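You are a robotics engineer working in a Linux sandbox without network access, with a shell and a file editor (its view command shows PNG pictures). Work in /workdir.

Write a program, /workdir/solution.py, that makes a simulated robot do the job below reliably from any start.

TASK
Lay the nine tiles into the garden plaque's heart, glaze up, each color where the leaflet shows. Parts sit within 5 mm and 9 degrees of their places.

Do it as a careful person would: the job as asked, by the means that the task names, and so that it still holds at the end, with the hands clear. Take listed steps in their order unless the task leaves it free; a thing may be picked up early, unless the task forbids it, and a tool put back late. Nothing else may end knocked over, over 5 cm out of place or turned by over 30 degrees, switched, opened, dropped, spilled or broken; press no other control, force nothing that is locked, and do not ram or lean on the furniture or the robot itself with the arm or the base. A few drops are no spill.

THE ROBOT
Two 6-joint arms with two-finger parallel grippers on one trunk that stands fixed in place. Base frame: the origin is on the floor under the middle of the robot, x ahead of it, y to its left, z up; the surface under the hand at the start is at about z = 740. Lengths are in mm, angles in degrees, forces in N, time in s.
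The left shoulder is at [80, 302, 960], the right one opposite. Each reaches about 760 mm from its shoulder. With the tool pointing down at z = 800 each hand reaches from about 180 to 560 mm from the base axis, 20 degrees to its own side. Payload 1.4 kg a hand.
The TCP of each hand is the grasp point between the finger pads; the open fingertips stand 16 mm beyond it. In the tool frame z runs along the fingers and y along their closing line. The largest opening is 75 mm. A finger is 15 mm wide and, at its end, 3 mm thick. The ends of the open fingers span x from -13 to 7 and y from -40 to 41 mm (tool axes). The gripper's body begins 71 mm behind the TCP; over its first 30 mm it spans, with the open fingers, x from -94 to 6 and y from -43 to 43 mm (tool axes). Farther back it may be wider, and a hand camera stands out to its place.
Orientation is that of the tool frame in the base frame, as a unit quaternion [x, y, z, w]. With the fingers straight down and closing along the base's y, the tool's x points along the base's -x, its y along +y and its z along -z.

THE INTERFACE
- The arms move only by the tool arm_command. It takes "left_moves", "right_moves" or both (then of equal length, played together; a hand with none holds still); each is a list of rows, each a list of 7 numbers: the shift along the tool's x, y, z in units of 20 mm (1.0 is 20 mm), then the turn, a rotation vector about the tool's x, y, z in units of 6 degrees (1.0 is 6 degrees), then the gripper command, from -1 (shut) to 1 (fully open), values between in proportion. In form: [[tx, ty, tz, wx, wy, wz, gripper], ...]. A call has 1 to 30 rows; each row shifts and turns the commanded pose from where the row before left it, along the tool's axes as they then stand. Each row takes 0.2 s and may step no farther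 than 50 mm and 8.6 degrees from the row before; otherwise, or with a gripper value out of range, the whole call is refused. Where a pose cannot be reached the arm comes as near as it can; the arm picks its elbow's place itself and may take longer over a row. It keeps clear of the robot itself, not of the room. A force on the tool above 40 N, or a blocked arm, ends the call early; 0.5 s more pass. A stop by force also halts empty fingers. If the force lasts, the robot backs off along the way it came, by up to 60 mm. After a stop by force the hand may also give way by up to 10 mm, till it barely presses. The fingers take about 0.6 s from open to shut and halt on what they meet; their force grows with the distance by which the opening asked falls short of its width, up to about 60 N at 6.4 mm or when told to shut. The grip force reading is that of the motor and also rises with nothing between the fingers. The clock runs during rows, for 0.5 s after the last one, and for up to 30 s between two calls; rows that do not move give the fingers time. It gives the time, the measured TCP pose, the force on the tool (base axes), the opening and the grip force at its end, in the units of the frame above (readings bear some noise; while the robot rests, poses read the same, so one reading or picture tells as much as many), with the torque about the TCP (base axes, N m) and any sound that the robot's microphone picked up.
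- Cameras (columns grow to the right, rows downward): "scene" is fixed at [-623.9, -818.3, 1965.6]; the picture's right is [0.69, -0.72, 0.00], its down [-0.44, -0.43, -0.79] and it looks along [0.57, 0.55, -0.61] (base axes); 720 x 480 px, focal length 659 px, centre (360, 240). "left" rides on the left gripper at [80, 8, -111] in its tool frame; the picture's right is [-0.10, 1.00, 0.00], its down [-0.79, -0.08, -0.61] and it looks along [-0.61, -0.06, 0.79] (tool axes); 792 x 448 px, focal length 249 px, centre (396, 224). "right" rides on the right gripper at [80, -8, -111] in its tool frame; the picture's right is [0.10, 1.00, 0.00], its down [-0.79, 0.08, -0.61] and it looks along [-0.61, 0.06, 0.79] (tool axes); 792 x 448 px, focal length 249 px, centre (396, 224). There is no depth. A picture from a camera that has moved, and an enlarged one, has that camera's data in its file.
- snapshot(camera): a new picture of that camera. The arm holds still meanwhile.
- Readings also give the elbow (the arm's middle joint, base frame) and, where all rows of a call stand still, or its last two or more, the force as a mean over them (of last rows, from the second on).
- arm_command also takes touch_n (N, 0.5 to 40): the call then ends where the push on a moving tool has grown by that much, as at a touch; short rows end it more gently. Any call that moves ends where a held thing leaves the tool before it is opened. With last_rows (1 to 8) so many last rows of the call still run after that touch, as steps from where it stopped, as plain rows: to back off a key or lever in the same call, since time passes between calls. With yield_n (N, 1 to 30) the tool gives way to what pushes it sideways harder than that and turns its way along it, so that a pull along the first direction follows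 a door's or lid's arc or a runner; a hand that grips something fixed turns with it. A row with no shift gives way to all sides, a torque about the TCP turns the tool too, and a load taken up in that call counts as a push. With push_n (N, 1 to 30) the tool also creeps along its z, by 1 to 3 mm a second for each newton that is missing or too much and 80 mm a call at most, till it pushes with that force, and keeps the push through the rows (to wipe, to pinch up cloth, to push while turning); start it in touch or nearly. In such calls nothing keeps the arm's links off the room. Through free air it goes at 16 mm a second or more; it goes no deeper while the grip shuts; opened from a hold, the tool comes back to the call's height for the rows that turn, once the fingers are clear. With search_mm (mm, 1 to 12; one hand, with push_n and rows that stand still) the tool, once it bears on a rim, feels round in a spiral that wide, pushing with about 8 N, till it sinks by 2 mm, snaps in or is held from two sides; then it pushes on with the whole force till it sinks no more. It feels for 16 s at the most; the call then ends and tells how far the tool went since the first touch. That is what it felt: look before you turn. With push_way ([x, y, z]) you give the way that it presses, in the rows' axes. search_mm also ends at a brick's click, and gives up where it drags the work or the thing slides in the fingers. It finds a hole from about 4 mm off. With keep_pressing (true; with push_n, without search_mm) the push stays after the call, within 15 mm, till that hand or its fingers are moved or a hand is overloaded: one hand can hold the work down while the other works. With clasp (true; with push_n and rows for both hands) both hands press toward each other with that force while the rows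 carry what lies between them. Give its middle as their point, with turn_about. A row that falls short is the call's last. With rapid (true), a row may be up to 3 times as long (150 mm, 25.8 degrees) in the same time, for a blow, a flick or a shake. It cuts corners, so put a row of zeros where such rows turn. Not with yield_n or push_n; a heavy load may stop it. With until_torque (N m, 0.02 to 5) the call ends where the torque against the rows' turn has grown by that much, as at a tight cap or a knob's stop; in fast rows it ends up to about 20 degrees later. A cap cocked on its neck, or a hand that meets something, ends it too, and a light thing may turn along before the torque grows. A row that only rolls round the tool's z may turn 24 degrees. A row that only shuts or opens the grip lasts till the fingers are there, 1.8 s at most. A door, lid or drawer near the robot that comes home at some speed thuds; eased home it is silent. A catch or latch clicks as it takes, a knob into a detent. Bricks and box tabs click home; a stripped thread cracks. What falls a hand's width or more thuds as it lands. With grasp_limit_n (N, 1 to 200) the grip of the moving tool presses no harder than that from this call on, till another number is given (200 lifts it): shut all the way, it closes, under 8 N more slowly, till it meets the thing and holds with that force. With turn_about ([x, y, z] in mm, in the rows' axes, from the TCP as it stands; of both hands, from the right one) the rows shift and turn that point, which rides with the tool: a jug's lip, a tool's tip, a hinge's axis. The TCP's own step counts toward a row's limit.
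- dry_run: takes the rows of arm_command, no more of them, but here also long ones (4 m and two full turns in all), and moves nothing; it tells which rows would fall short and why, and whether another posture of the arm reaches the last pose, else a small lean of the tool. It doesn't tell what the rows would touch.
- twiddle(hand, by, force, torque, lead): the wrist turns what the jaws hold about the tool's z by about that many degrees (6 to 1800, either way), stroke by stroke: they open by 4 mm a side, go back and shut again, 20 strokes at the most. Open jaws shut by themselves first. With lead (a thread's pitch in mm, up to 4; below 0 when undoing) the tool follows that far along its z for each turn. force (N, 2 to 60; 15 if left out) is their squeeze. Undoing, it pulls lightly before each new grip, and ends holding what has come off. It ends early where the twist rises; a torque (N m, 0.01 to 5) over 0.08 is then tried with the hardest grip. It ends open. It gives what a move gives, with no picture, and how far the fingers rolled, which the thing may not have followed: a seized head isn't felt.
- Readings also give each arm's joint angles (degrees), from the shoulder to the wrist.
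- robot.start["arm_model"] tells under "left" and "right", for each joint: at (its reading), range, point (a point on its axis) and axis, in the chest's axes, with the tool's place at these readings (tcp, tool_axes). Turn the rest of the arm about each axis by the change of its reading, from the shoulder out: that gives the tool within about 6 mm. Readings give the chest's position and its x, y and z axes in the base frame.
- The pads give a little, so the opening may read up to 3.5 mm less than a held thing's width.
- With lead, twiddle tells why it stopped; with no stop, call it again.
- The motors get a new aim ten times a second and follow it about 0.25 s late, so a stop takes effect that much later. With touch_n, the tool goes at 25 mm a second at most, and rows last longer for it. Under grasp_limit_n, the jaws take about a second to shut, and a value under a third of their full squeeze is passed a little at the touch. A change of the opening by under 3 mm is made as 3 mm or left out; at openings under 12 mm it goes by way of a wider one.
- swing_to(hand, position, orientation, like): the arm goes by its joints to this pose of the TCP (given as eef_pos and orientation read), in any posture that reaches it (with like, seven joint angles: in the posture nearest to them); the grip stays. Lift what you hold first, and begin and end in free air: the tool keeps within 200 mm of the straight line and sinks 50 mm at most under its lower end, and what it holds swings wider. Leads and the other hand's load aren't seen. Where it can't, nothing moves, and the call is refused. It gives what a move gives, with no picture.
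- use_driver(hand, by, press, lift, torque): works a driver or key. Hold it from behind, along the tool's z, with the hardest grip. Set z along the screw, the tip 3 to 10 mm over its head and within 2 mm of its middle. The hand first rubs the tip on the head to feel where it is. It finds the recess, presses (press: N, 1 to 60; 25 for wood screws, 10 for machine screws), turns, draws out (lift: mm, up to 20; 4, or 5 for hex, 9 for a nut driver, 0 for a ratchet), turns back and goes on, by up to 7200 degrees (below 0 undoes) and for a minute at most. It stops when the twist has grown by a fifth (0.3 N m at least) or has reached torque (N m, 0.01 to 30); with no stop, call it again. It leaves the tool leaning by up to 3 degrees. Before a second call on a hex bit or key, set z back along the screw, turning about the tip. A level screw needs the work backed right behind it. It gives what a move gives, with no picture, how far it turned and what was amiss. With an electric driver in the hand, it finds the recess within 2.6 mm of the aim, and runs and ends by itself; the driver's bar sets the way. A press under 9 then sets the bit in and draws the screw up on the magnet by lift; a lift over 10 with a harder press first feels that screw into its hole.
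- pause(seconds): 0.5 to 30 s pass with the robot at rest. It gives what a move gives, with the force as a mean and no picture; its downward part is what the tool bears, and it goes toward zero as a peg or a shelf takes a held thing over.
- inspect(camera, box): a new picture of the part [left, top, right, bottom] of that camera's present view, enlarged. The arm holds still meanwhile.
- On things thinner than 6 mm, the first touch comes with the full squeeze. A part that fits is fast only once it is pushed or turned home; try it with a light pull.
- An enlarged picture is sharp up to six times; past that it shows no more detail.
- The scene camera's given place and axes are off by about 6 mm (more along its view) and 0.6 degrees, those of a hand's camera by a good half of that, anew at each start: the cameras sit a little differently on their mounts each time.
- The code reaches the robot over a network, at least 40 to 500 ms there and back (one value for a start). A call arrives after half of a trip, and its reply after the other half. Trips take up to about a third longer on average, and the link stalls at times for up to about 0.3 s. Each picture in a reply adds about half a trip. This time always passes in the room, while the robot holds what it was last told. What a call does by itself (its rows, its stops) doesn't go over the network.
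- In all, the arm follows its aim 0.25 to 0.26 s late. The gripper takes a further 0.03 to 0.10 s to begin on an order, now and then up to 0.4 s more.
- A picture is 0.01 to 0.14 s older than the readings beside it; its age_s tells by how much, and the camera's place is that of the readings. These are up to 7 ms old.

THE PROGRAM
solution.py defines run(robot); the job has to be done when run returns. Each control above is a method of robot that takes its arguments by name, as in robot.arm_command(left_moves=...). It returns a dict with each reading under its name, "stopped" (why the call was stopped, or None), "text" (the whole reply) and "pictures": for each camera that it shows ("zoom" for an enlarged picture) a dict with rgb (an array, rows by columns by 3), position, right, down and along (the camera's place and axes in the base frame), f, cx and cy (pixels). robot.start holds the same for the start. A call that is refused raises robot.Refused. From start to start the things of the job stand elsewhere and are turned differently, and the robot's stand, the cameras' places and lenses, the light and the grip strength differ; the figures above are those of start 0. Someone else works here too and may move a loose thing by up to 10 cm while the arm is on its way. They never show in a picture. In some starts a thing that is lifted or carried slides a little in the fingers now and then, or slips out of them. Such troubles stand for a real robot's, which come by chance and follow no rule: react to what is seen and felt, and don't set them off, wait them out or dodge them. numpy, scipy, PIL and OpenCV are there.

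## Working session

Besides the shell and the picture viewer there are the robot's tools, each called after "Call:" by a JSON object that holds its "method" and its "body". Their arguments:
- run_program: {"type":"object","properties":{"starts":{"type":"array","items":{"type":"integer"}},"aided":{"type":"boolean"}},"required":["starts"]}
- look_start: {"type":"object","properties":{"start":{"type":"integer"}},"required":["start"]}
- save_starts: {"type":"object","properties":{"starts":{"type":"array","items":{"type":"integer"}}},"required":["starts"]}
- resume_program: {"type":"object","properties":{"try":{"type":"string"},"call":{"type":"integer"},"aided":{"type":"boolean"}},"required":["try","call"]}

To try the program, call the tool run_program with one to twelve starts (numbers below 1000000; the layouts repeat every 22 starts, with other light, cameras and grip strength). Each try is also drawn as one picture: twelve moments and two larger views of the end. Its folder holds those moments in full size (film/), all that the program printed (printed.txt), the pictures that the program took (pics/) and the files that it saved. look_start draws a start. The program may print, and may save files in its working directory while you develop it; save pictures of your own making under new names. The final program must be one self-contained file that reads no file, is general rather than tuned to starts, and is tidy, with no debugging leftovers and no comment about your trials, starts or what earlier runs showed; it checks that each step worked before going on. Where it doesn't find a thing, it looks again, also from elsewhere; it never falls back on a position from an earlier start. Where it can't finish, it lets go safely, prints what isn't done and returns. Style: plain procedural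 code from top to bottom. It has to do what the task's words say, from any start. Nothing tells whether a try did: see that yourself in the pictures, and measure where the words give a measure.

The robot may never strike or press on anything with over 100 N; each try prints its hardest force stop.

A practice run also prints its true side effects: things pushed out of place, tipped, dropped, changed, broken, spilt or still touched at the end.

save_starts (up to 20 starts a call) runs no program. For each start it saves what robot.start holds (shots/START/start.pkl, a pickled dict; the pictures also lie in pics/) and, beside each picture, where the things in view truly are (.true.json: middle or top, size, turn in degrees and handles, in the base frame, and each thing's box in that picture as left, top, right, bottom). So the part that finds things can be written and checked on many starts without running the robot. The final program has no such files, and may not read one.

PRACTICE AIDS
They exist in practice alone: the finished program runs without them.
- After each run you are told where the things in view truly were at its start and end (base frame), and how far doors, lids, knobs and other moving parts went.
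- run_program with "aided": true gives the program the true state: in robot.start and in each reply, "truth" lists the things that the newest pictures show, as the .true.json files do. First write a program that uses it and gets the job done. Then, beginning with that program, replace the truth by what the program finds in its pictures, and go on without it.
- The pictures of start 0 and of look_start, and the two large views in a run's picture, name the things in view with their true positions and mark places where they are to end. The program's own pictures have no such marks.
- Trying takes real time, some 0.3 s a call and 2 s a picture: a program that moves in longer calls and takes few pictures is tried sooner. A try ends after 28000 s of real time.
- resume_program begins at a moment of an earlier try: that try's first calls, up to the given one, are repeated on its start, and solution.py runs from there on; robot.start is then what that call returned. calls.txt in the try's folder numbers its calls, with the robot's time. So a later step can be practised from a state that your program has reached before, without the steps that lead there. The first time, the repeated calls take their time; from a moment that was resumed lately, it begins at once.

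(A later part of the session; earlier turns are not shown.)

```bash
cd /workdir && cat src/a_core.py src/b_vision.py
```

```text
from contextlib import suppress
from itertools import product
from types import SimpleNamespace as Record

import cv2
import numpy as np
from scipy.optimize import least_squares, minimize
from scipy.spatial import ConvexHull
from scipy.spatial.distance import cdist
from scipy.spatial.transform import Rotation

TABLE = 740.0
UP = np.array([0.0, 0.0, 1.0])


# ---------------------------------------------------------------- frames

def pose(position=(0, 0, 0), turn=(0, 0, 0)):
    frame = np.eye(4)
    frame[:3, :3] = cv2.Rodrigues(np.radians(np.asarray(turn, float)))[0]
    frame[:3, 3] = position
    return frame


def apply(frame, points):
    return points @ frame[:3, :3].T + frame[:3, 3]


def inverse(frame):
    return np.linalg.inv(frame)


def nudged(frame, step):
    """The frame shifted by step[:3] and turned about its own origin by step[3:], in base axes."""
    moved = pose(turn=step[3:]) @ frame
    moved[:3, 3] = frame[:3, 3] + step[:3]
    return moved


def shifted(frame, shift):
    return pose(shift) @ frame


def between(a, b):
    """The step that nudges frame a onto frame b."""
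    turn = Rotation.from_matrix(b[:3, :3] @ a[:3, :3].T).as_rotvec(degrees=True)
    return np.r_[b[:3, 3] - a[:3, 3], turn]


def direction(angle):
    return np.array([np.cos(np.radians(angle)), np.sin(np.radians(angle)), 0.0])


def bearing(vector):
    return np.degrees(np.arctan2(vector[1], vector[0]))


def tool_pose(position, heading, lean):
    """Fingers down, closing across the heading, their tips leaning out along it."""
    return pose(position, (0, 0, heading)) @ pose(turn=(0, 180 - lean, 0))


# ---------------------------------------------------------------- arm kinematics

SIDE = {"left": 1, "right": -1}
UPPER_ARM, FOREARM, CRANK = 264.0, np.hypot(245, 60), np.arctan2(60, 245)
JOINT_LOW = np.array([-148, -88, 27, -88, 2, -118])
JOINT_HIGH = np.array([173, 118, 160, 88, 178, 118])


def shoulder(hand):
    return np.array([60.0, 300.0 * SIDE[hand], 960.0])


def forward(hand, q):
    s = SIDE[hand]
    frame = pose(shoulder(hand), (0, 0, -s * q[0]))
    for position, turn in (((20, 0, 0), (0, q[1] - 90, 0)), ((UPPER_ARM, 0, 0), (0, q[2], 0)),
                           ((245, 0, 60), (0, q[3], 0)), ((74, 0, 0), (0, 0, s * (q[4] - 90))),
                           ((166.3, 0, 0), (-s * q[5], 0, 0)), ((0, 0, -44), (0, 90, 0))):
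        frame = frame @ pose(position, turn)
    return frame


def backward(hand, tool):
    """Joint angles for a tool pose; out of reach, those of the stretched arm."""
    s = SIDE[hand]
    x, y, z = tool[:3, :3].T
    wrist = tool[:3, 3] - 166.3 * z - 44 * x - shoulder(hand)
    heading = bearing(wrist)
    out, across = direction(heading), direction(heading + 90)
    pitch = np.arctan2(-z[2], z @ out)
    under = -np.sin(pitch) * out - np.cos(pitch) * UP
    reach, height = wrist @ out - 20 - 74 * np.cos(pitch), wrist[2] + 74 * np.sin(pitch)
    bend = np.arccos(np.clip((reach ** 2 + height ** 2 - UPPER_ARM ** 2 - FOREARM ** 2)
                             / (2 * UPPER_ARM * FOREARM), -1, 1))
    raised = np.arctan2(height, reach) + np.arctan2(FOREARM * np.sin(bend), UPPER_ARM + FOREARM * np.cos(bend))
    return np.r_[-s * heading, np.degrees([np.pi / 2 - raised, bend + CRANK, pitch + raised - bend - CRANK,
                                           np.pi / 2 + s * np.arcsin(np.clip(z @ across, -1, 1)),
                                           -s * np.arctan2(-under @ y, under @ x)])]


def tool_at(arm, q):
    """Where the tool truly is at these joint readings, by the arm's calibration."""
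    return nudged(shifted(forward(arm.hand, q + arm.zero), arm.stand), arm.drift)


def joints_at(arm, tool):
    return backward(arm.hand, shifted(nudged(tool, -arm.drift), -arm.stand)) - arm.zero


def strain(arm, tool):
    """How awkward the pose is, near a joint's limit or with the elbow stretched; infinite out of reach."""
    q = joints_at(arm, tool)
    elbow = min(q[2], q[2] + arm.zero[2])
    spare = min((q - JOINT_LOW).min(), (JOINT_HIGH - q).min(), elbow - JOINT_LOW[2])
    return np.inf if spare < 2 else max(0, 16 - spare) / 5 + max(0, 58 - elbow) / 8


# ---------------------------------------------------------------- shapes

UNIT, GROUT, THICK, ROUNDING, FOOT = 54.0, 1.0, 15.0, 0.9, 1.35
RADIUS, RIM, FLOOR, TIP, PLAY = 120.0, 18.0, 12.0, 94.5, 0.35
PAD, CORNER = np.array([2.0, 0.0, 13.0]), np.array([6.5, 0.0, 15.6])
FINGERTIP = pose(CORNER)


def arc(centre, radius, start, end, step):
    angles = np.radians(np.linspace(start, end, round((end - start) / step) + 1))
    return np.asarray(centre) + radius * np.c_[np.cos(angles), np.sin(angles)]


def sector(centre, start, end):
    return np.vstack([[centre], arc(centre, 1, start, end, 7.5)])


# The leaflet's pattern in its order of laying, in tile units along the heart's straight sides from its tip.
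PATTERN = {
    "green": [(1, 0), (2, 0), (2, 1)],
    "blue": [(0, 0), (1, 0), (2, 1), (1, 1)],
    "teal": [(0, 0), (1, 1), (1, 2), (0, 2)],
    "white": [(1, 1), (2, 1), (2, 2), (1, 2)],
    "red": sector((1, 2), 90, 180),
    "pink": sector((1, 2), 0, 90),
    "purple": sector((2, 1), -90, -45),
    "yellow": sector((2, 1), -45, 0),
    "orange": sector((2, 1), 0, 90),
}


def normals_of(outline):
    along = np.roll(outline, -1, 0) - outline
    return np.c_[along[:, 1], -along[:, 0]] / np.linalg.norm(along, axis=1)[:, None]


def inset(outline, by):
    normal = normals_of(outline)
    before = np.roll(normal, 1, 0)
    return outline - by * (normal + before) / (1 + (normal * before).sum(1))[:, None]


def at_height(outline, z):
    return np.c_[outline, np.full(len(outline), z)]


def prism(outline, low, high):
    return np.vstack([at_height(outline, low), at_height(outline, high)])


def hull_planes(points):
    return np.unique(ConvexHull(points).equations.round(5), axis=0)


def edge_points(a, b, spacing, faces=(UP, UP), needed=0, rounding=0.0):
    """Rows along an edge: point, tangent, its two faces' normals, how many must face the camera, and its radius."""
    a, b = np.asarray(a, float), np.asarray(b, float)
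    length = np.linalg.norm(b - a)
    count = max(1, round(length / spacing))
    return [np.r_[a + (b - a) * (k + 0.5) / count, (b - a) / length, faces[0], faces[1], needed, rounding]
            for k in range(count)]


def ring_edges(outline, z, spacing, faces, needed, rounding=0.0):
    return [row for a, b, pair in zip(outline, np.roll(outline, -1, 0), faces)
            for row in edge_points((*a, z), (*b, z), spacing, pair, needed, rounding)]


def wall_edges(outline, low, high, spacing, facing, rounding=0.0):
    """The edges of a prism, or with facing -1 those of a recess."""
    normals = facing * at_height(normals_of(outline), 0)
    return (ring_edges(outline, high, spacing, [(n, UP) for n in normals], 1, rounding)
            + ring_edges(outline, low, spacing, [(n, -facing * UP) for n in normals], 1 + (facing < 0), rounding))


def outline_points(tile, spacing):
    """Points round the edge of the tile's glaze, and the outward normals there."""
    faces = [(normal, UP) for normal in at_height(normals_of(tile.outline), 0)]
    rows = np.array(ring_edges(tile.outline, THICK / 2, spacing, faces, 0))
    return rows[:, :3], rows[:, 6:9]


def tile_edges(outline):
    """The rounded edges of the glazed body, and those of its bare foot."""
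    normals, core = at_height(normals_of(outline), 0), inset(outline, ROUNDING)
    low, high = FOOT + ROUNDING - THICK / 2, THICK / 2 - ROUNDING
    rows = wall_edges(core, low, high, 2.5, 1, ROUNDING)
    rows += ring_edges(inset(outline, 0.8), -THICK / 2, 4, [[0.85 * n - 0.53 * UP] * 2 for n in normals], 1)
    for corner, normal, before in zip(core, normals, np.roll(normals, 1, 0)):
        if normal @ before < 0.9:
            rows += edge_points((*corner, low), (*corner, high), 2.5, (normal, before), 1, ROUNDING)
    return np.array(rows)


def make_tile(name):
    """A tile about its centre of mass; place is where it belongs in the plaque's frame."""
    outline = inset(UNIT * np.array(PATTERN[name], float), GROUT)
    moments = cv2.moments(outline.astype(np.float32))
    middle = np.array([moments["m10"], moments["m01"]]) / moments["m00"]
    outline = outline - middle
    corners = prism(outline, -THICK / 2, THICK / 2)
    turns = [turn for turn in (0, 90, 180, 270)
             if cdist(apply(pose(turn=(0, 0, turn)), corners), corners).min(1).max() < 0.5]
    return Record(name=name, turns=turns, outline=outline, corners=corners, planes=hull_planes(corners), height=THICK / 2,
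                  radius=(moments["m00"] / np.pi) ** 0.5, pose=None, laid=False, lost=True, steps=0, nudges=0, pulls=0,
                  edges=tile_edges(outline),
                  place=pose((*(middle - TIP / 2 ** 0.5), FLOOR + THICK / 2)))


def turned_like(tile, frame, model):
    """Of the frames in which the tile looks the same, the one that is turned most like the model."""
    frames = [frame @ pose(turn=(0, 0, turn)) for turn in tile.turns]
    return max(frames, key=lambda same: same[:3, 0] @ model[:3, 0])


def make_plaque():
    lobe = arc((2, 1), 1, -90, 90, 5)
    heart = inset(UNIT * np.vstack([[(0, 0)], lobe, lobe[-2::-1, ::-1]]), -PLAY) - TIP / 2 ** 0.5
    disc = arc((0, 0), RADIUS, 0, 357, 3)
    return Record(name="plaque", outline=heart, corners=prism(disc[::4], 0, RIM), height=0.0, radius=RADIUS,
                  planes=hull_planes(prism(disc[::4], 0, FLOOR - 1)), pose=pose(TABLE * UP), lost=False,
                  edges=np.array(wall_edges(heart, FLOOR, RIM, 4, -1) + wall_edges(disc, 0, RIM, 6, 1)))


def make_fingers(width):
    """The fingers' outline as their own camera sees it, in the tool frame."""
    y = width / 2
    lines = np.array([[(6.5, y + 2.65, 14), (6.5, y + 7, -10)], [(4.5, y, 15.6), (-3, y, 15.6)],
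                      [(-5, y, 14.8), (-13, y, 6.8)]])
    rows = [row for s in (1, -1) for a, b in lines * (1, s, 1) for row in edge_points(a, b, 0.7)]
    return Record(name="fingers", edges=np.array(rows), pose=np.eye(4))


def hand_hulls(width):
    """Convex pieces that enclose the fingers and the gripper's body, in the tool frame."""
    def ring(s, z, back, thick):
        return [(x, s * (width / 2 + y), z) for x in (back, 7.5) for y in (-0.7, thick)]

    hulls = [ring(s, 16.7, -5, 3.2) + ring(s, -12, -33, 8) for s in (1, -1)]
    hulls += [ring(s, -12, -33, 8) + ring(s, -66, -88, 34) + ring(s, -76, -94, 34) for s in (1, -1)]
    hulls.append([(x, y, z) for x in (-96, 8) for y in (-54, 54) for z in (-62, -125)])
    return [np.array(hull, float) for hull in hulls]


# ---------------------------------------------------------------- seeing

# Hue, its tolerance, and the least saturation of each glaze.
HUES = {"red": (357, 16, 0.2), "orange": (20, 18, 0.15), "yellow": (47, 18, 0.15), "green": (138, 30, 0.33),
        "teal": (189, 20, 0.2), "blue": (222, 24, 0.2), "purple": (262, 28, 0.15), "pink": (333, 24, 0.08)}
SAME_SHAPE = (("red", "pink", "orange"), ("purple", "yellow"))
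ANY_TURN, SLIGHT_TURN = range(0, 360, 6), range(-9, 10, 3)
SEEN, SURE = 0.62, 0.8

# How far a fit may move a thing or a camera, in mm along and degrees about the base axes.
LEVEL = np.array([1, 1, 1e-3, 1e-3, 1e-3, 1])
FREE = np.array([1, 1, 1, 2, 2, 2])
FIXED = np.full(6, 1e-3)
CALIBRATED = np.array([2.5, 2.5, 2.5, 0.4, 0.4, 0.4])


def make_view(picture, camera, tool=None, width=None):
    """A picture with its camera; free marks the pixels that the hand does not cover."""
    view = Record(image=picture["rgb"].astype(np.float32), f=picture["f"], camera=camera, distances=None,
                  centre=np.array([picture["cx"], picture["cy"]]) - 0.5, creases=True)
    view.free = np.zeros(view.image.shape[:2], np.uint8)
    view.free[3:-3, 3:-3] = 1
    for hull in hand_hulls(width) if tool is not None else ():
        pixels = project(view, apply(tool, hull))[0]
        cv2.fillConvexPoly(view.free, cv2.convexHull(pixels.round().astype(np.int32)), 0)
    return view


def project(view, points):
    local = (points - view.camera[:3, 3]) @ view.camera[:3, :3]
    depth = np.maximum(local[:, 2], 1.0)
    return view.f * local[:, :2] / depth[:, None] + view.centre, depth


def at_level(view, pixel, z):
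    ray = view.camera[:3, :3] @ np.r_[(pixel - view.centre) / view.f, 1]
    return view.camera[:3, 3] + ray * (z - view.camera[2, 3]) / ray[2]


def look_up(image, pixels):
    grid = pixels.clip(-9, 9999).astype(np.float32).reshape(len(pixels), -1, 2)
    return cv2.remap(image, grid, None, cv2.INTER_LINEAR).reshape(pixels.shape[:-1] + image.shape[2:])


def inside(outline, points):
    a, b = outline[None], np.roll(outline, -1, 0)[None]
    x, y = points[:, :1], points[:, 1:2]
    crosses = (a[..., 1] > y) != (b[..., 1] > y)
    at = a[..., 0] + (y - a[..., 1]) * (b[..., 0] - a[..., 0]) / np.where(crosses, b[..., 1] - a[..., 1], 1)
    return (crosses & (x < at)).sum(1) % 2 == 1


def hidden(body, eye, points):
    """Which of the points the body hides from the eye."""
    back = inverse(body.pose)
    eye, points = apply(back, eye), apply(back, points)
    start = points @ body.planes[:, :3].T + body.planes[:, 3] - 0.3
    rate = (eye - points) @ body.planes[:, :3].T
    t = -start / np.where(np.abs(rate) < 1e-9, 1e-9, rate)
    covered = np.where(rate < 0, t, 0).max(1).clip(0) < np.where(rate >= 0, t, 1).min(1).clip(None, 1)
    if body.name == "plaque":
        low = points[:, 2] < RIM - 1
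        rim = points[low] + (eye - points[low]) * ((RIM - points[low, 2]) / (eye[2] - points[low, 2]))[:, None]
        covered[low] = (np.hypot(*rim[:, :2].T) < RADIUS - 1) & ~inside(body.outline, rim)
    return covered


def facing_edges(view, body, frame):
    """The edges that face the camera, rounded ones at the line where they show; creases show both their faces."""
    rows = body.edges.copy()
    ray = apply(inverse(frame), view.camera[:3, 3]) - rows[:, :3]
    ray /= np.linalg.norm(ray, axis=1)[:, None]
    seen = sum((ray * rows[:, k:k + 3]).sum(1) > 0.03 for k in (6, 9))
    crease, grazed = rows[:, 6:9] + rows[:, 9:12], np.cross(rows[:, 3:6], ray)
    outward = np.where(seen[:, None] == 1, grazed * np.sign((grazed * crease).sum(1))[:, None], crease)
    rows[:, :3] += rows[:, 13:] * outward / (np.linalg.norm(outward, axis=1)[:, None] + 1e-9)
    return rows[(seen >= rows[:, 12]) & (view.creases | (seen < 2))]


def visible_edges(view, body, others):
    rows = facing_edges(view, body, body.pose)
    points = apply(body.pose, rows[:, :3])
    pixels, depth = project(view, points)
    keep = (depth > 20) & (look_up(view.free, pixels) > 0)
    for other in others:
        if other.pose is not None and (other is not body or body.name == "plaque") and keep.any():
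            keep[keep] = ~hidden(other, view.camera[:3, 3], points[keep])
    return rows[keep]


def edge_geometry(view, frame, rows):
    """Edge points in space and in the picture, their normals there, and pixels along these per mm of shift."""
    points = apply(frame, rows[:, :3])
    pixels, depth = project(view, points)
    along = project(view, points + 0.5 * rows[:, 3:6] @ frame[:3, :3].T)[0] - pixels
    normal = along[:, ::-1] * (1, -1) / (np.linalg.norm(along, axis=1)[:, None] + 1e-9)
    slope = np.c_[normal * view.f, -(normal * (pixels - view.centre)).sum(1)] / depth[:, None]
    return points, pixels, normal, slope @ view.camera[:3, :3].T


def find_edges(view, pixels, normal, window):
    """Offset along each normal to the likeliest colour step, and how clear that step is."""
    offsets = np.arange(-np.ceil(window) - 5, np.ceil(window) + 6)
    line = pixels[:, None] + normal[:, None] * offsets[None, :, None]
    along = normal[:, None, ::-1] * (-1, 1)
    profile = sum(look_up(view.image, line + k * along) for k in range(-2, 3)) / 5
    rise = np.linalg.norm(profile[:, 2:] - profile[:, :-2], axis=2) / 2
    rise = rise[:, 3:-3] - 0.8 * np.minimum(rise[:, :-6], rise[:, 6:])
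    before, peak, after, offsets = rise[:, :-2], rise[:, 1:-1], rise[:, 2:], offsets[5:-5]
    merit = ((peak >= before) & (peak > after) & (peak > 1.5)) * peak / (np.abs(peak) + 6)
    merit *= np.exp(-2 * (offsets / window) ** 2)
    row, best = np.arange(len(pixels)), merit.argmax(1)
    a, b, c = before[row, best], peak[row, best], after[row, best]
    fine = np.clip(0.5 * (a - c) / np.minimum(a - 2 * b + c, -1e-6), -0.5, 0.5)
    return offsets[best] + fine, (merit[row, best] > 0) * b / (np.abs(b) + 3)


def fit(view, bodies, spreads, camera_spread, others, windows):
    """Move the camera and the bodies onto the picture's edges; spreads say how far each may be off (mm, degrees)."""
    start = [view.camera] + [body.pose for body in bodies]
    prior = 1 / np.concatenate([camera_spread, *spreads]) ** 2
    for window in windows:
        matches = []
        for k, body in enumerate(bodies):
            rows = visible_edges(view, body, others)
            if len(rows):
                _, pixels, normal, _ = edge_geometry(view, body.pose, rows)
                offset, weight = find_edges(view, pixels, normal, window)
                matches.append((k, rows, pixels + offset[:, None] * normal, weight))
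        scale = max(0.6, window / 4)
        for _ in range(3):
            now = [view.camera] + [body.pose for body in bodies]
            stiffness = np.diag(prior)
            pull = prior * np.concatenate([between(a, b) for a, b in zip(now, start)])
            for k, rows, found, weight in matches:
                points, pixels, normal, slope = edge_geometry(view, bodies[k].pose, rows)
                miss = ((found - pixels) * normal).sum(1)
                weight = weight / (1 + (miss / scale) ** 2) ** 2 / (4 * scale ** 2)
                levers = [np.c_[slope, np.radians(np.cross(points - frame[:3, 3], slope))]
                          for frame in (view.camera, bodies[k].pose)]
                jacobian, columns = np.c_[-levers[0], levers[1]], np.r_[0:6, 6 * k + 6:6 * k + 12]
                stiffness[np.ix_(columns, columns)] += (jacobian.T * weight) @ jacobian
                pull[columns] += jacobian.T @ (weight * miss)
            steps = np.linalg.solve(stiffness, pull).reshape(-1, 6)
            view.camera = nudged(view.camera, steps[0])
            for body, step in zip(bodies, steps[1:]):
                body.pose = nudged(body.pose, step)


def narrowing(view, point, reach):
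    """Search windows in pixels that narrow down from reach mm at the point."""
    widest = min(30.0, reach * view.f / project(view, point[None])[1][0])
    return np.geomspace(max(widest, 4), 2, 3 + int(widest > 6) + int(widest > 12))


def support(view, body, others, clear=0.3):
    """The share of the body's visible edges that the picture bears out; less where few are visible."""
    rows = visible_edges(view, body, others)
    if len(rows) == 0:
        return 0.0
    _, pixels, normal, slope = edge_geometry(view, body.pose, rows)
    offset, weight = find_edges(view, pixels, normal, 3)
    good = (np.abs(offset) < np.maximum(1.0, 0.4 * np.linalg.norm(slope, axis=1))) & (weight > clear)
    return good.sum() / max(len(rows), min(45, 0.18 * len(body.edges)))


def edge_distances(view):
    """For each of twelve directions, every pixel's distance to an edge that faces that way."""
    if view.distances is None:
        smooth = cv2.GaussianBlur(view.image, (0, 0), 0.9)
        gx, gy = cv2.Sobel(smooth, -1, 1, 0), cv2.Sobel(smooth, -1, 0, 1)
        strongest = np.argmax(gx ** 2 + gy ** 2, axis=2)[..., None]
        gx, gy = (np.take_along_axis(g, strongest, 2)[..., 0] for g in (gx, gy))
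        edges = cv2.Canny(gx.astype(np.int16), gy.astype(np.int16), 14, 30, L2gradient=True) > 0
        angle = np.degrees(np.arctan2(gy, gx))
        view.distances = [cv2.distanceTransform(np.uint8(~edges | (np.abs((angle - a + 90) % 180 - 90) > 18)),
                                                cv2.DIST_L2, 3) for a in range(0, 180, 15)]
    return view.distances


def slide(view, body, frames, reach, slack):
    """Slide the body's outline in each frame over the picture; gives (score, pixel of its origin, frame), best first."""
    middle = project(view, frames[0][None, :3, 3])[0][0]
    corner = middle.round().astype(int)
    span = int(np.abs(project(view, apply(frames[0], body.edges[:, :3]))[0] - middle).max().clip(0, 300) * 1.5)
    half = span + reach
    cut = np.array([[1.0, 0, half - corner[0]], [0, 1, half - corner[1]]])
    maps = [cv2.warpAffine(np.where(view.free, np.exp(-(d / slack) ** 2), np.float32(0.3)), cut, (2 * half + 1,) * 2,
                           flags=cv2.INTER_NEAREST, borderValue=0.3) for d in edge_distances(view)]
    found = []
    for frame in frames:
        rows = facing_edges(view, body, frame)
        _, pixels, normal, _ = edge_geometry(view, frame, rows[::1 + len(rows) // 90])
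        ways = np.round(bearing(normal.T) / 15).astype(int) % 12
        places = (pixels - corner + span).round().clip(0, 2 * span).astype(int)
        score = sum(maps[way][y:y + 2 * reach + 1, x:x + 2 * reach + 1] for way, (x, y) in zip(ways, places))
        _, best, _, where = cv2.minMaxLoc(score)
        found.append((best / len(ways), project(view, frame[None, :3, 3])[0][0] + where - reach, frame))
    return sorted(found, key=lambda item: -item[0])
```

```bash
cd /workdir && cat src/f_watch.py src/h_plan.py dev/harness.py
```

```text
# ---------------------------------------------------------------- looking closely

def bodies_of(cell):
    return [cell.plaque, *cell.tiles]


def surroundings(tile, frame, margin):
    return apply(frame, prism(arc((0, 0), np.hypot(*tile.outline.T).max() + margin, 0, 315, 45), -THICK / 2, THICK / 2))


def follow_camera(arm, view):
    """Take the fitted camera's word for where the hand is."""
    arm.drift = arm.drift + between(tool_of(arm), view.camera @ inverse(arm.mount))


def flattened(frame, level):
    return pose((*frame[:2, 3], level + THICK / 2), (0, 0, bearing(frame[:3, 0])))


def on_plaque(cell, tile):
    return np.hypot(*(tile.pose - cell.plaque.pose)[:2, 3]) < RADIUS


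def see_plaque(cell, arm):
    """Find where the hand is from the plaque's edges, and then how the laid tiles lie."""
    plaque, bodies = cell.plaque, bodies_of(cell)
    view = look(cell, arm, apply(plaque.pose, plaque.corners))
    windows = narrowing(view, plaque.pose[:3, 3], 8)
    score = best_camera(view, plaque, cameras_near(view, plaque), 3 * CALIBRATED, bodies, windows)
    log('  plaque', round(score, 2), between(tool_of(arm), view.camera @ inverse(arm.mount)), 'drift', arm.drift[:3])
    if score < SEEN:
        plaque.lost = True
        raise Setback("the plaque is not where it was seen")
    follow_camera(arm, view)
    if arm.held:
        arm.held.pose = tool_of(arm) @ arm.hold
    for tile in cell.tiles:
        if tile.laid:
            known = tile.pose
            frames = [known] + search(view, tile, known, range(-3, 4, 3), 5)[:1]
            if best_fit(view, tile, frames, 2 * LEVEL, FIXED, bodies, narrowing(view, known[:3, 3], 2)) < SURE:
                tile.pose = known
            if np.abs(between(known, tile.pose)).max() > 1: log('    moved', tile.name, between(known, tile.pose)[[0, 1, 5]], 'place', between(place_of(cell, tile), turned_like(tile, tile.pose, plaque.pose))[[0, 1, 5]])


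def see_held(cell, arm, reach):
    """Find where the hand is over the plaque, and how the tile sits in it if that is within reach mm of how it sat."""
    tile = arm.held
    tile.pose = tool_of(arm) @ arm.hold
    see_plaque(cell, arm)
    view, tool, known = look(cell, arm, surroundings(tile, tile.pose, 2 * reach)), tool_of(arm), tile.pose
    # The fingers stand beside the tile and hide none of it; gleams on its creases would mislead about its distance.
    view.free[3:-3, 3:-3], view.creases = 1, False
    pad = apply(tool, PAD)
    frames = [known, shifted(known, -UP)] + search(view, tile, known, SLIGHT_TURN, reach)[:1]
    for angles in (), (-6, 6, -14, 14):
        frames += [pose(pad, angle * tool[:3, 1]) @ pose(-pad) @ frame for angle in angles for frame in frames[::2]]
        score = best_fit(view, tile, frames, 3 * FREE, FIXED, bodies_of(cell), narrowing(view, pad, reach / 2))
        if score > 0.88:
            break
    log('  held', tile.name, round(score, 2), between(known, tile.pose), 'lvl', tile.pose[2, :2] * 57.3, 'depth %.1f' % (THICK / 2 - apply(inverse(tile.pose) @ tool, CORNER)[2]))
    if score < SEEN:
        tile.pose = known
        raise Setback(f"the {tile.name} tile is not seen in the fingers")
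    arm.hold = inverse(tool) @ tile.pose


def ground(cell, tile, scale):
    """The heights under the tile's outline, scaled about its middle."""
    return heights_at(relief(cell, tile), apply(tile.pose, scale * outline_points(tile, 4)[0]))


def fit_flat(cell, view, tile, turns, reach, camera_spread):
    """Fit the tile lying flat on any level that is under it."""
    pixel, frames = project(view, tile.pose[None, :3, 3])[0][0], []
    for level in np.unique(np.quantile(ground(cell, tile, 0.85), (0.25, 0.75), method="nearest")):
        flat = flattened(tile.pose, level)
        flat[:3, 3] = at_level(view, pixel, flat[2, 3])
        frames += [flat] + search(view, tile, flat, turns, reach)[:3]
    return best_fit(view, tile, frames, 6 * LEVEL, camera_spread, bodies_of(cell), narrowing(view, flat[:3, 3], 2.5))


def fit_propped(cell, view, tile, known, score):
    """Put a tilted fit in place of the flat one, whose score is given, if the picture clearly favours it."""
    flat = tile.pose
    frames = [flat, known] + [nudged(flat, np.r_[0, 0, rise, tilt * direction(angle)]) for angle in range(0, 360, 45)
                              for rise, tilt in ((3, 7), (7, 16), (10, 26)) if score < 0.9]
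    tilted = best_fit(view, tile, frames, 3 * FREE, FIXED, bodies_of(cell), narrowing(view, flat[:3, 3], 3))
    raised = apply(tile.pose - flat, tile.corners)[:, 2]
    log('  propped? flat %.2f tilted %.2f raised %.1f %.1f' % (score, tilted, raised.max(), raised.min()), between(flat, tile.pose))
    if tilted > score + 0.05 and (np.ptp(raised) > 3.5 or np.abs(raised).min() > 4.5):
        return tilted
    tile.pose = flat
    return score


def locate(cell, arm, tile, turns, reach):
    """Look closely for a tile within reach mm of its pose and bring that up to date; gives how sure it is."""
    near = on_plaque(cell, tile)
    if near:
        see_plaque(cell, arm)
    view, known, tile.laid = look(cell, arm, surroundings(tile, tile.pose, reach)), tile.pose, False
    score = fit_flat(cell, view, tile, turns, reach, FIXED if near else CALIBRATED)
    if ground(cell, tile, 1.1).max() > TABLE:
        score = fit_propped(cell, view, tile, known, score)
    if turns == ANY_TURN:
        score *= colour_match(view, tile)
    log('  locate', tile.name, round(score, 2), between(known, tile.pose), 'cam', between(tool_of(arm) @ arm.mount, view.camera)[:3], 'place', between(cell.plaque.pose @ tile.place, turned_like(tile, tile.pose, cell.plaque.pose))[[0, 1, 2, 5]] if near else '')
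    if score < SEEN:
        tile.pose = known
        return score
    follow_camera(arm, view)
    tile.pose = turned_like(tile, tile.pose, known)
    tile.laid = np.abs(apply(tile.pose, at_height(tile.outline, -THICK / 2))[:, 2] - TABLE - FLOOR).max() < 1
    return score


# ---------------------------------------------------------------- planning

SPARE = 20.0
RELEASE = RIM + 4.0 - FLOOR
LEANS = (0, 8, 15, 21, 27, 32, 37, 42, 46, 50, 53)


def place_of(cell, tile):
    return cell.plaque.pose @ tile.place


def hand_points(width):
    """Points all over the underside of the fingers, the gripper's body and the camera, in the tool frame."""
    behind, backs, thicks = (-15.6, -6, 12, 35, 62), (-4, -14, -31, -52, -92), (2.7, 4.5, 8, 18, 32)
    points = [(x, s * (width / 2 + y), -z) for z in np.r_[np.arange(-15.6, 20, 2.4), 27, 35, 48, 62]
              for x in np.linspace(np.interp(z, behind, backs), 6.5, 4)
              for y in (0, np.interp(z, behind, thicks)) for s in (1, -1)]
    points += [(x, y, z) for z, half in ((-70, 45), (-100, 48)) for x in range(-92, 9, 20)
               for y in np.linspace(-half, half, 5)]
    points += [(84 + x, y, -116 + z) for x, z in ((13, 0), (9, 9), (0, 13), (-30, -10)) for y in (-19, 0, 19)]
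    return np.array(points, float)


HANDS = {opening: hand_points(opening) for opening in (0, OPEN)}


def true_grips(tile):
    """Ways to pinch the tile squarely near its middle, by two flat sides if it can be."""
    grips = []
    for heading in np.arange(0, 360, 7.5):
        along, across = direction(heading), direction(heading + 90)
        s, t = tile.outline @ along[:2], tile.outline @ across[:2]
        sides = s[t < t.min() + 0.2], s[t > t.max() - 0.2]
        low, high = max(side.min() for side in sides), min(side.max() for side in sides)
        at = np.clip(0, low + 12, high - 12) if high - low > 24 else (low + high) / 2
        flats = sum(side.min() < at - 5 and side.max() > at + 5 for side in sides)
        if low < high + 1.5 and abs(at) < 13 and np.ptp(t) + SPARE < OPEN:
            grips.append(Record(heading=heading, point=at * along + (t.min() + t.max()) / 2 * across, depth=7.0,
                                width=np.ptp(t), opening=np.ptp(t) + SPARE, rough=False, cost=2 - flats + abs(at) / 8))
    return grips


def rough_grips(tile):
    """Pinches that meet the tile's sides aslant or off its middle; friction holds it well enough to fetch it."""
    points, normals = outline_points(tile, 0.5)
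    grips = []
    for heading in np.arange(0, 360, 7.5):
        along, across = direction(heading), direction(heading + 90)
        s, t = points @ along, points @ across
        for at in np.arange(max(-21, s.min() + 5), min(13, s.max() - 5), 3.0):
            touched = [np.argmax(np.where(np.abs(s - at) < 4, side * t, -np.inf)) for side in (1, -1)]
            slants = np.degrees(np.arcsin(normals[touched] @ along)) * (np.abs(s[touched] - at) > 3.4)
            middle = t[touched].mean()
            span = 2 * np.abs(t[np.abs(s - at) < 14] - middle).max()
            if max(*np.abs(slants), abs(slants.sum())) < 33 and span < OPEN - 9:
                grips.append(Record(heading=heading, point=at * along + middle * across, depth=9.5,
                                    width=np.ptp(t[touched]), opening=min(OPEN, span + SPARE), rough=True,
                                    cost=4 + np.abs(slants).sum() / 12 + abs(at) / 7 + max(0, span - 55) / 4))
    return grips


def grip_pose(grip, lean):
    """The tool in the tile's frame, with the fingers' lowest corner at the grip's depth below the glaze."""
    tool = tool_pose((0, 0, 0), grip.heading, lean)
    return shifted(tool, np.r_[(grip.point - apply(tool, PAD))[:2], THICK / 2 - grip.depth - apply(tool, CORNER)[2]])


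def awkwardness(way, frame, heights):
    """The cost of holding a tile this way while it lies in the frame; infinite if the hand cannot get there."""
    tool = frame @ way.tool
    return way.cost + strain(way.arm, tool) if clearance(heights, apply(tool, way.hand)) > 2 else np.inf


def ways_to_hold(cell, grips, frame, heights):
    """The ways that an arm can hold a tile that lies in the frame, with their costs, cheapest first."""
    found = []
    for grip in grips:
        hand = hand_points(grip.opening)
        for lean in LEANS:
            tool = grip_pose(grip, lean)
            for arm in cell.arms:
                way = Record(arm=arm, grip=grip, lean=lean, tool=tool, hand=hand, cost=grip.cost + (lean / 30) ** 2)
                found.append((awkwardness(way, frame, heights), way))
    return sorted((item for item in found if item[0] < np.inf), key=lambda item: item[0])


def varied(ways, count):
    """The first few of the ways, no two with the same arm and heading."""
    kinds = {}
    for _, way in ways:
        kinds.setdefault((way.arm.hand, way.grip.heading), way)
    return list(kinds.values())[:count]


def free_stops(heights):
    """Poses on the table, handy for the arms, with room to put a tile down and take it again."""
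    room = cv2.distanceTransform(np.uint8(heights <= TABLE), cv2.DIST_L2, 3)
    spots = [np.array([x, y]) for x in range(275, 560, 25) for y in range(-500, 501, 25)]
    chosen = []
    for spot in sorted(spots, key=lambda spot: np.hypot(spot[0] - 380, 0.6 * spot[1])):
        if room[tuple(spot - MAP_CORNER)] > 75 and all(np.hypot(*(spot - other)) > 90 for other in chosen):
            chosen.append(spot)
    return [pose((*spot, TABLE + THICK / 2), (0, 0, turn)) for spot in chosen[:8] for turn in range(0, 360, 15)]


def plan_move(cell, tile):
    """The next move for the tile: a way to take it, and a stop on the table if that way cannot lay it."""
    heights, grips = obstacles(cell, tile), true_grips(tile)
    lays = ways_to_hold(cell, grips, shifted(place_of(cell, tile), (RELEASE + 4) * UP), heights)
    takes = ways_to_hold(cell, grips, tile.pose, heights)
    options = [(laying + taking / 2, take, None) for taking, take in takes for laying, lay in lays
               if lay.arm is take.arm and lay.lean == take.lean
               and (lay.grip.heading - take.grip.heading) % 360 in tile.turns]
    if not takes or takes[0][0] > 8:
        takes = sorted(takes + ways_to_hold(cell, rough_grips(tile), tile.pose, heights), key=lambda item: item[0])
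    if takes and lays:
        for stop in free_stops(heights):
            onward = min(15, *(awkwardness(way, stop, heights) for way in varied(lays, 3)))
            options += [(2.5 + onward + (awkwardness(way, tile.pose, heights) + awkwardness(way, stop, heights)) / 3,
                         way, stop) for way in varied(takes, 5)]
    cost, way, stop = min(options, key=lambda option: option[0], default=(np.inf, None, None))
    return (way, stop) if cost < np.inf else (None, None)


def gap(a, b):
    """How far two convex outlines are apart; below zero, how deep they overlap."""
    return max(((q[None] - p[:, None]) * normals_of(p)[:, None]).sum(2).min(1).max() for p, q in ((a, b), (b, a)))


def wall_gap(cell, tile, frame):
    """How far the tile, in this frame, keeps from the wall of the heart."""
    outline = apply(inverse(cell.plaque.pose) @ frame, at_height(tile.outline, -THICK / 2))[:, :2]
    return min(cv2.pointPolygonTest(np.float32(cell.plaque.outline), point, True) for point in outline.tolist())


def seats(cell, tile):
    """Two frames near the tile's place: one well clear of the laid tiles, and one where it falls in best."""
    laid = [apply(other.pose, at_height(other.outline, 0))[:, :2]
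            for other in cell.tiles if other.laid and other is not tile]

    def moved(shift):
        return shifted(place_of(cell, tile), np.r_[shift, 0])

    def from_tiles(shift):
        return min([9] + [gap(apply(moved(shift), at_height(tile.outline, 0))[:, :2], other) for other in laid])

    def coming_down(shift):
        return max(0, 4.5 - from_tiles(shift)) ** 2 + 0.03 * shift @ shift

    def falling_in(shift):
        return (max(0, 1.9 - wall_gap(cell, tile, moved(shift))) ** 2 + 0.2 * max(0, 1.2 - from_tiles(shift)) ** 2
                + 0.05 * shift @ shift + max(0, np.hypot(*shift) - 1.5) ** 2)

    start = dict(initial_simplex=[(0, 0), (1, 0), (0, 1)], xatol=0.05)
    shifts = [minimize(cost, np.zeros(2), method="Nelder-Mead", options=start).x for cost in (coming_down, falling_in)]
    log('  entry', shifts[0], 'seat', shifts[1], 'wall %.1f tiles %.1f' % (wall_gap(cell, tile, moved(shifts[1])), from_tiles(shifts[1])))
    return [moved(shift) for shift in shifts]


def pushes(tile, target):
    """Pushes on the tile's sides toward the target: square with the shut fingers, or aslant with an open one's pad.

    Gives the share of the way that each leaves, the point and the normal of the side, the stroke and the opening.
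    """
    weights, spread = np.array([1, 1, 0.55]), 0.9 * tile.radius
    miss = between(turned_like(tile, tile.pose, target), target)[[0, 1, 5]] * weights
    points, normals = outline_points(tile, 7)
    for (point, normal), skew in product(zip(apply(tile.pose, points), normals @ tile.pose[:3, :3].T), (0, -40, 40)):
        along = direction(bearing(-normal) + skew)
        lever = np.cross(UP, point - tile.pose[:3, 3])[:2] / spread
        force = np.linalg.solve(np.eye(2) + np.outer(lever, lever), along[:2])
        motion = np.r_[force, np.degrees(lever @ force / spread)] * weights
        length = np.clip(miss @ motion / (motion @ motion), 0, 20)
        left = np.linalg.norm(miss - length * motion) / np.linalg.norm(miss)
        if left < 0.87:
            yield left + abs(skew) / 400, point, direction(bearing(normal)), length * along, OPEN if skew else 0


def touching(attitude, opening, point, along, depth):
    """The tool so turned, placed for a finger to meet this point of a glaze's edge and reach so far below it."""
    points = apply(attitude, HANDS[opening][HANDS[opening][:, 2] > -20])
    if opening:
        points = points[points @ along < np.median(points @ along)]
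    bottom = points[:, 2].min()
    low = points[points[:, 2] < bottom + depth - 1.5]
    front = low[low @ along > (low @ along).max() - 1.5]
    contact = front.mean(0) + ((front - front.mean(0)) @ along).max() * along
    return shifted(attitude, point - (*contact[:2], bottom + depth))


def plan_push(cell, tile, target):
    """The best push toward the target that the fingers have room for, or None."""
    heights, options = obstacles(cell, tile), []
    for (left, point, normal, stroke, opening), slant, lean in product(
            pushes(tile, target), (-120, -105, -90, -75, -60, 60, 75, 90, 105, 120), LEANS[:-2]):
        touch = touching(tool_pose((0, 0, 0), bearing(normal) + slant, lean), opening, point, -normal, 9)
        ends = [shifted(touch, share * stroke) for share in (5 / (stroke @ normal), 1)]
        lack = max(0, 3.5 - min(clearance(heights, apply(end, HANDS[opening])) for end in ends))
        start, end = (shifted(end, lack * UP) for end in ends)
        cost = 8 * left + lack / 3 + abs(abs(slant) - 90) / 30 + (lean / 40) ** 2
        options += [Record(cost=cost + strain(arm, start) / 2 + strain(arm, end) / 2, arm=arm, opening=opening,
                           tip=inverse(tile.pose) @ start @ FINGERTIP, stroke=(end - start)[:3, 3])
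                    for arm in cell.arms if lack < 4.6]
    return min((push for push in options if push.cost < np.inf), key=lambda push: push.cost, default=None)


def out_of_easy_reach(cell, tile):
    if min(np.hypot(*(tile.pose[:3, 3] - shoulder(hand))[:2]) for hand in SIDE) < 560:
        return False
    return all(cost > 4.5 for cost, _ in ways_to_hold(cell, true_grips(tile), tile.pose, obstacles(cell, tile)))


def strokes(tile, heights, azimuth):
    """Points behind the tile from which it can be drawn in along the azimuth, with their normals, strokes and gains."""
    points, normals = outline_points(tile, 6)
    for point, normal in zip(apply(tile.pose, points), normals @ tile.pose[:3, :3].T):
        aslant = (bearing(normal) - azimuth + 180) % 360 - 180
        along = -direction(bearing(normal) - np.clip(aslant, -15, 15))
        lever = abs(np.cross(point - tile.pose[:3, 3], along)[2]) / tile.radius
        free = [way for way in range(20, 71, 10) if clearance(heights, apply(tile.pose, points) + way * along) > 5]
        if abs(aslant) < 85 and lever < 0.8 and 20 in free:
            yield point, normal, max(free) * along, -max(free) * along @ direction(azimuth) * (1 - lever)


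def plan_pull(cell, tile):
    """The best stroke that draws a far tile toward an arm, with the shut fingers hooked behind it, or None."""
    heights, solid, options = obstacles(cell, tile), relief(cell), []
    for arm in cell.arms:
        azimuth = bearing(tile.pose[:3, 3] - shoulder(arm.hand))
        for (point, normal, stroke, gain), lean, roll, depth in product(
                strokes(tile, heights, azimuth), (36, 42, 48, 51, 54, 57, 60), range(-90, 91, 30), (9, 5.5)):
            touch = touching(tool_pose((0, 0, 0), azimuth, lean) @ pose(turn=(0, 0, roll)), 0, point, -normal, depth)
            start = shifted(touch, -depth / 3 * direction(bearing(stroke)))
            cost = strain(arm, start) / 2 + (lean / 45) ** 6 + abs(roll) / 90 - gain / 8 - depth
            if cost < np.inf and clearance(solid, apply(start, HANDS[0])) > -3 and all(
                    clearance(heights, apply(start, HANDS[0]) + share * stroke) > 3 for share in (0, 0.3, 0.6, 1)):
                options.append(Record(cost=cost, arm=arm, tip=inverse(tile.pose) @ start @ FINGERTIP, stroke=stroke))
    return min(options, key=lambda pull: pull.cost, default=None)


# ==== dev harness
import pickle, time, traceback, copy
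np.set_printoptions(precision=2, suppress=True, linewidth=200)
DEV = Record(looks=[], file=open('log.txt', 'w'), t=0.0, truth=None, reply=None, calls=0, moves=[], marks={}, off={})
def log(*a):
    print('%6.1f' % DEV.t, *a, file=DEV.file, flush=True)
class Spy:
    def __init__(self, robot):
        self.r, self.start, self.Refused = robot, robot.start, robot.Refused
    def __getattr__(self, name):
        def call(**kw):
            reply = getattr(self.r, name)(**kw)
            DEV.calls += 1
            DEV.t = reply.get('time_s', DEV.t)
            if reply.get('truth') is not None: DEV.truth = reply['truth']
            if name == 'arm_command':
                DEV.reply = reply
                extra = [l for l in reply['text'].split('\n') if not l.startswith(('left_', 'right_', 'chest', 'time_s')) and 'joints allow' not in l and 'stops so far' not in l]
                if reply['stopped'] or extra: log('TEXT', reply['stopped'], extra)
            return reply
        return call
_look, _send = look, send
def send(cell, arm, aims, **kw):
    q, aim = arm.q, arm.aim
    _send(cell, arm, aims, **kw)
    DEV.moves.append(dict(t=DEV.t, call=DEV.calls, hand=arm.hand, q0=q, aim0=aim, q=arm.q, aim=arm.aim, n=len(aims), width=arm.width, force=DEV.reply[arm.hand + '_ft_force'], by=traceback.extract_stack()[-2].name + '/' + traceback.extract_stack()[-3].name))
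def look(cell, arm, around=None):
    view = _look(cell, arm, around)
    DEV.looks.append(dict(t=DEV.t, call=DEV.calls, hand=arm.hand, q=arm.q.copy(), width=arm.width, f=view.f, centre=view.centre, camera=view.camera,
        mount=arm.mount, png=cv2.imencode('.jpg', view.image.astype(np.uint8)[..., ::-1], [cv2.IMWRITE_JPEG_QUALITY, 98, cv2.IMWRITE_JPEG_SAMPLING_FACTOR, cv2.IMWRITE_JPEG_SAMPLING_FACTOR_444])[1], jpg=True, truth=DEV.truth, view=view,
        poses={b.name: b.pose for b in [cell.plaque, *cell.tiles]}, laid=[t.name for t in cell.tiles if t.laid], held=arm.held and arm.held.name, hold=arm.hold))
    if len(DEV.looks) > 1 and 'view' in DEV.looks[-2]:
        DEV.looks[-2].update(fitted=DEV.looks[-2].pop('view').camera)
    log('look', len(DEV.looks) - 1, arm.hand, 'f=%d' % view.f, 'call', DEV.calls)
    return view
def dump(cell):
    if DEV.looks and 'view' in DEV.looks[-1]: DEV.looks[-1].update(fitted=DEV.looks[-1].pop('view').camera)
    pickle.dump(dict(looks=DEV.looks, moves=DEV.moves, marks=DEV.marks, arms=[vars(a) for a in cell.arms], poses={b.name: b.pose for b in [cell.plaque, *cell.tiles]}), open('log.pkl', 'wb'))
def mark(cell, name):
    DEV.marks[DEV.calls] = copy.deepcopy(dict(arms=cell.arms, plaque=cell.plaque, tiles=cell.tiles, charted=cell.charted, lenses={h: {k: v for k, v in p.items()} for h, p in cell.robot.start['pictures'].items()} if not DEV.marks else None))
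    log('MARK', name, 'call', DEV.calls, 'cpu %.0f' % time.process_time())
def begin(cell):
    cell.robot = Spy(cell.robot); DEV.cell = cell
def resumed(robot, run, call):
    marks = pickle.load(open('/workdir/runs/%s/log.pkl' % run, 'rb'))['marks']
    robot = Spy(robot); robot.start = dict(pictures=marks[min(marks)]['lenses']); DEV.calls = call
    m = marks[call]
    DEV.cell = Record(robot=robot, arms=m['arms'], plaque=m['plaque'], tiles=m['tiles'], survey=[], charted=m['charted'])
    return DEV.cell
LIMIT = 2000
_advance, _run = advance, run
def advance(cell, tile):
    mark(cell, tile.name)
    assert DEV.t < LIMIT, 'dev time limit'
    return _advance(cell, tile)
def run(robot):
    try:
        _run(robot)
    except Exception:
        log(traceback.format_exc()); print('EXC', traceback.format_exc()[-300:])
    log('END cpu %.0f' % time.process_time())
    dump(DEV.cell)
```

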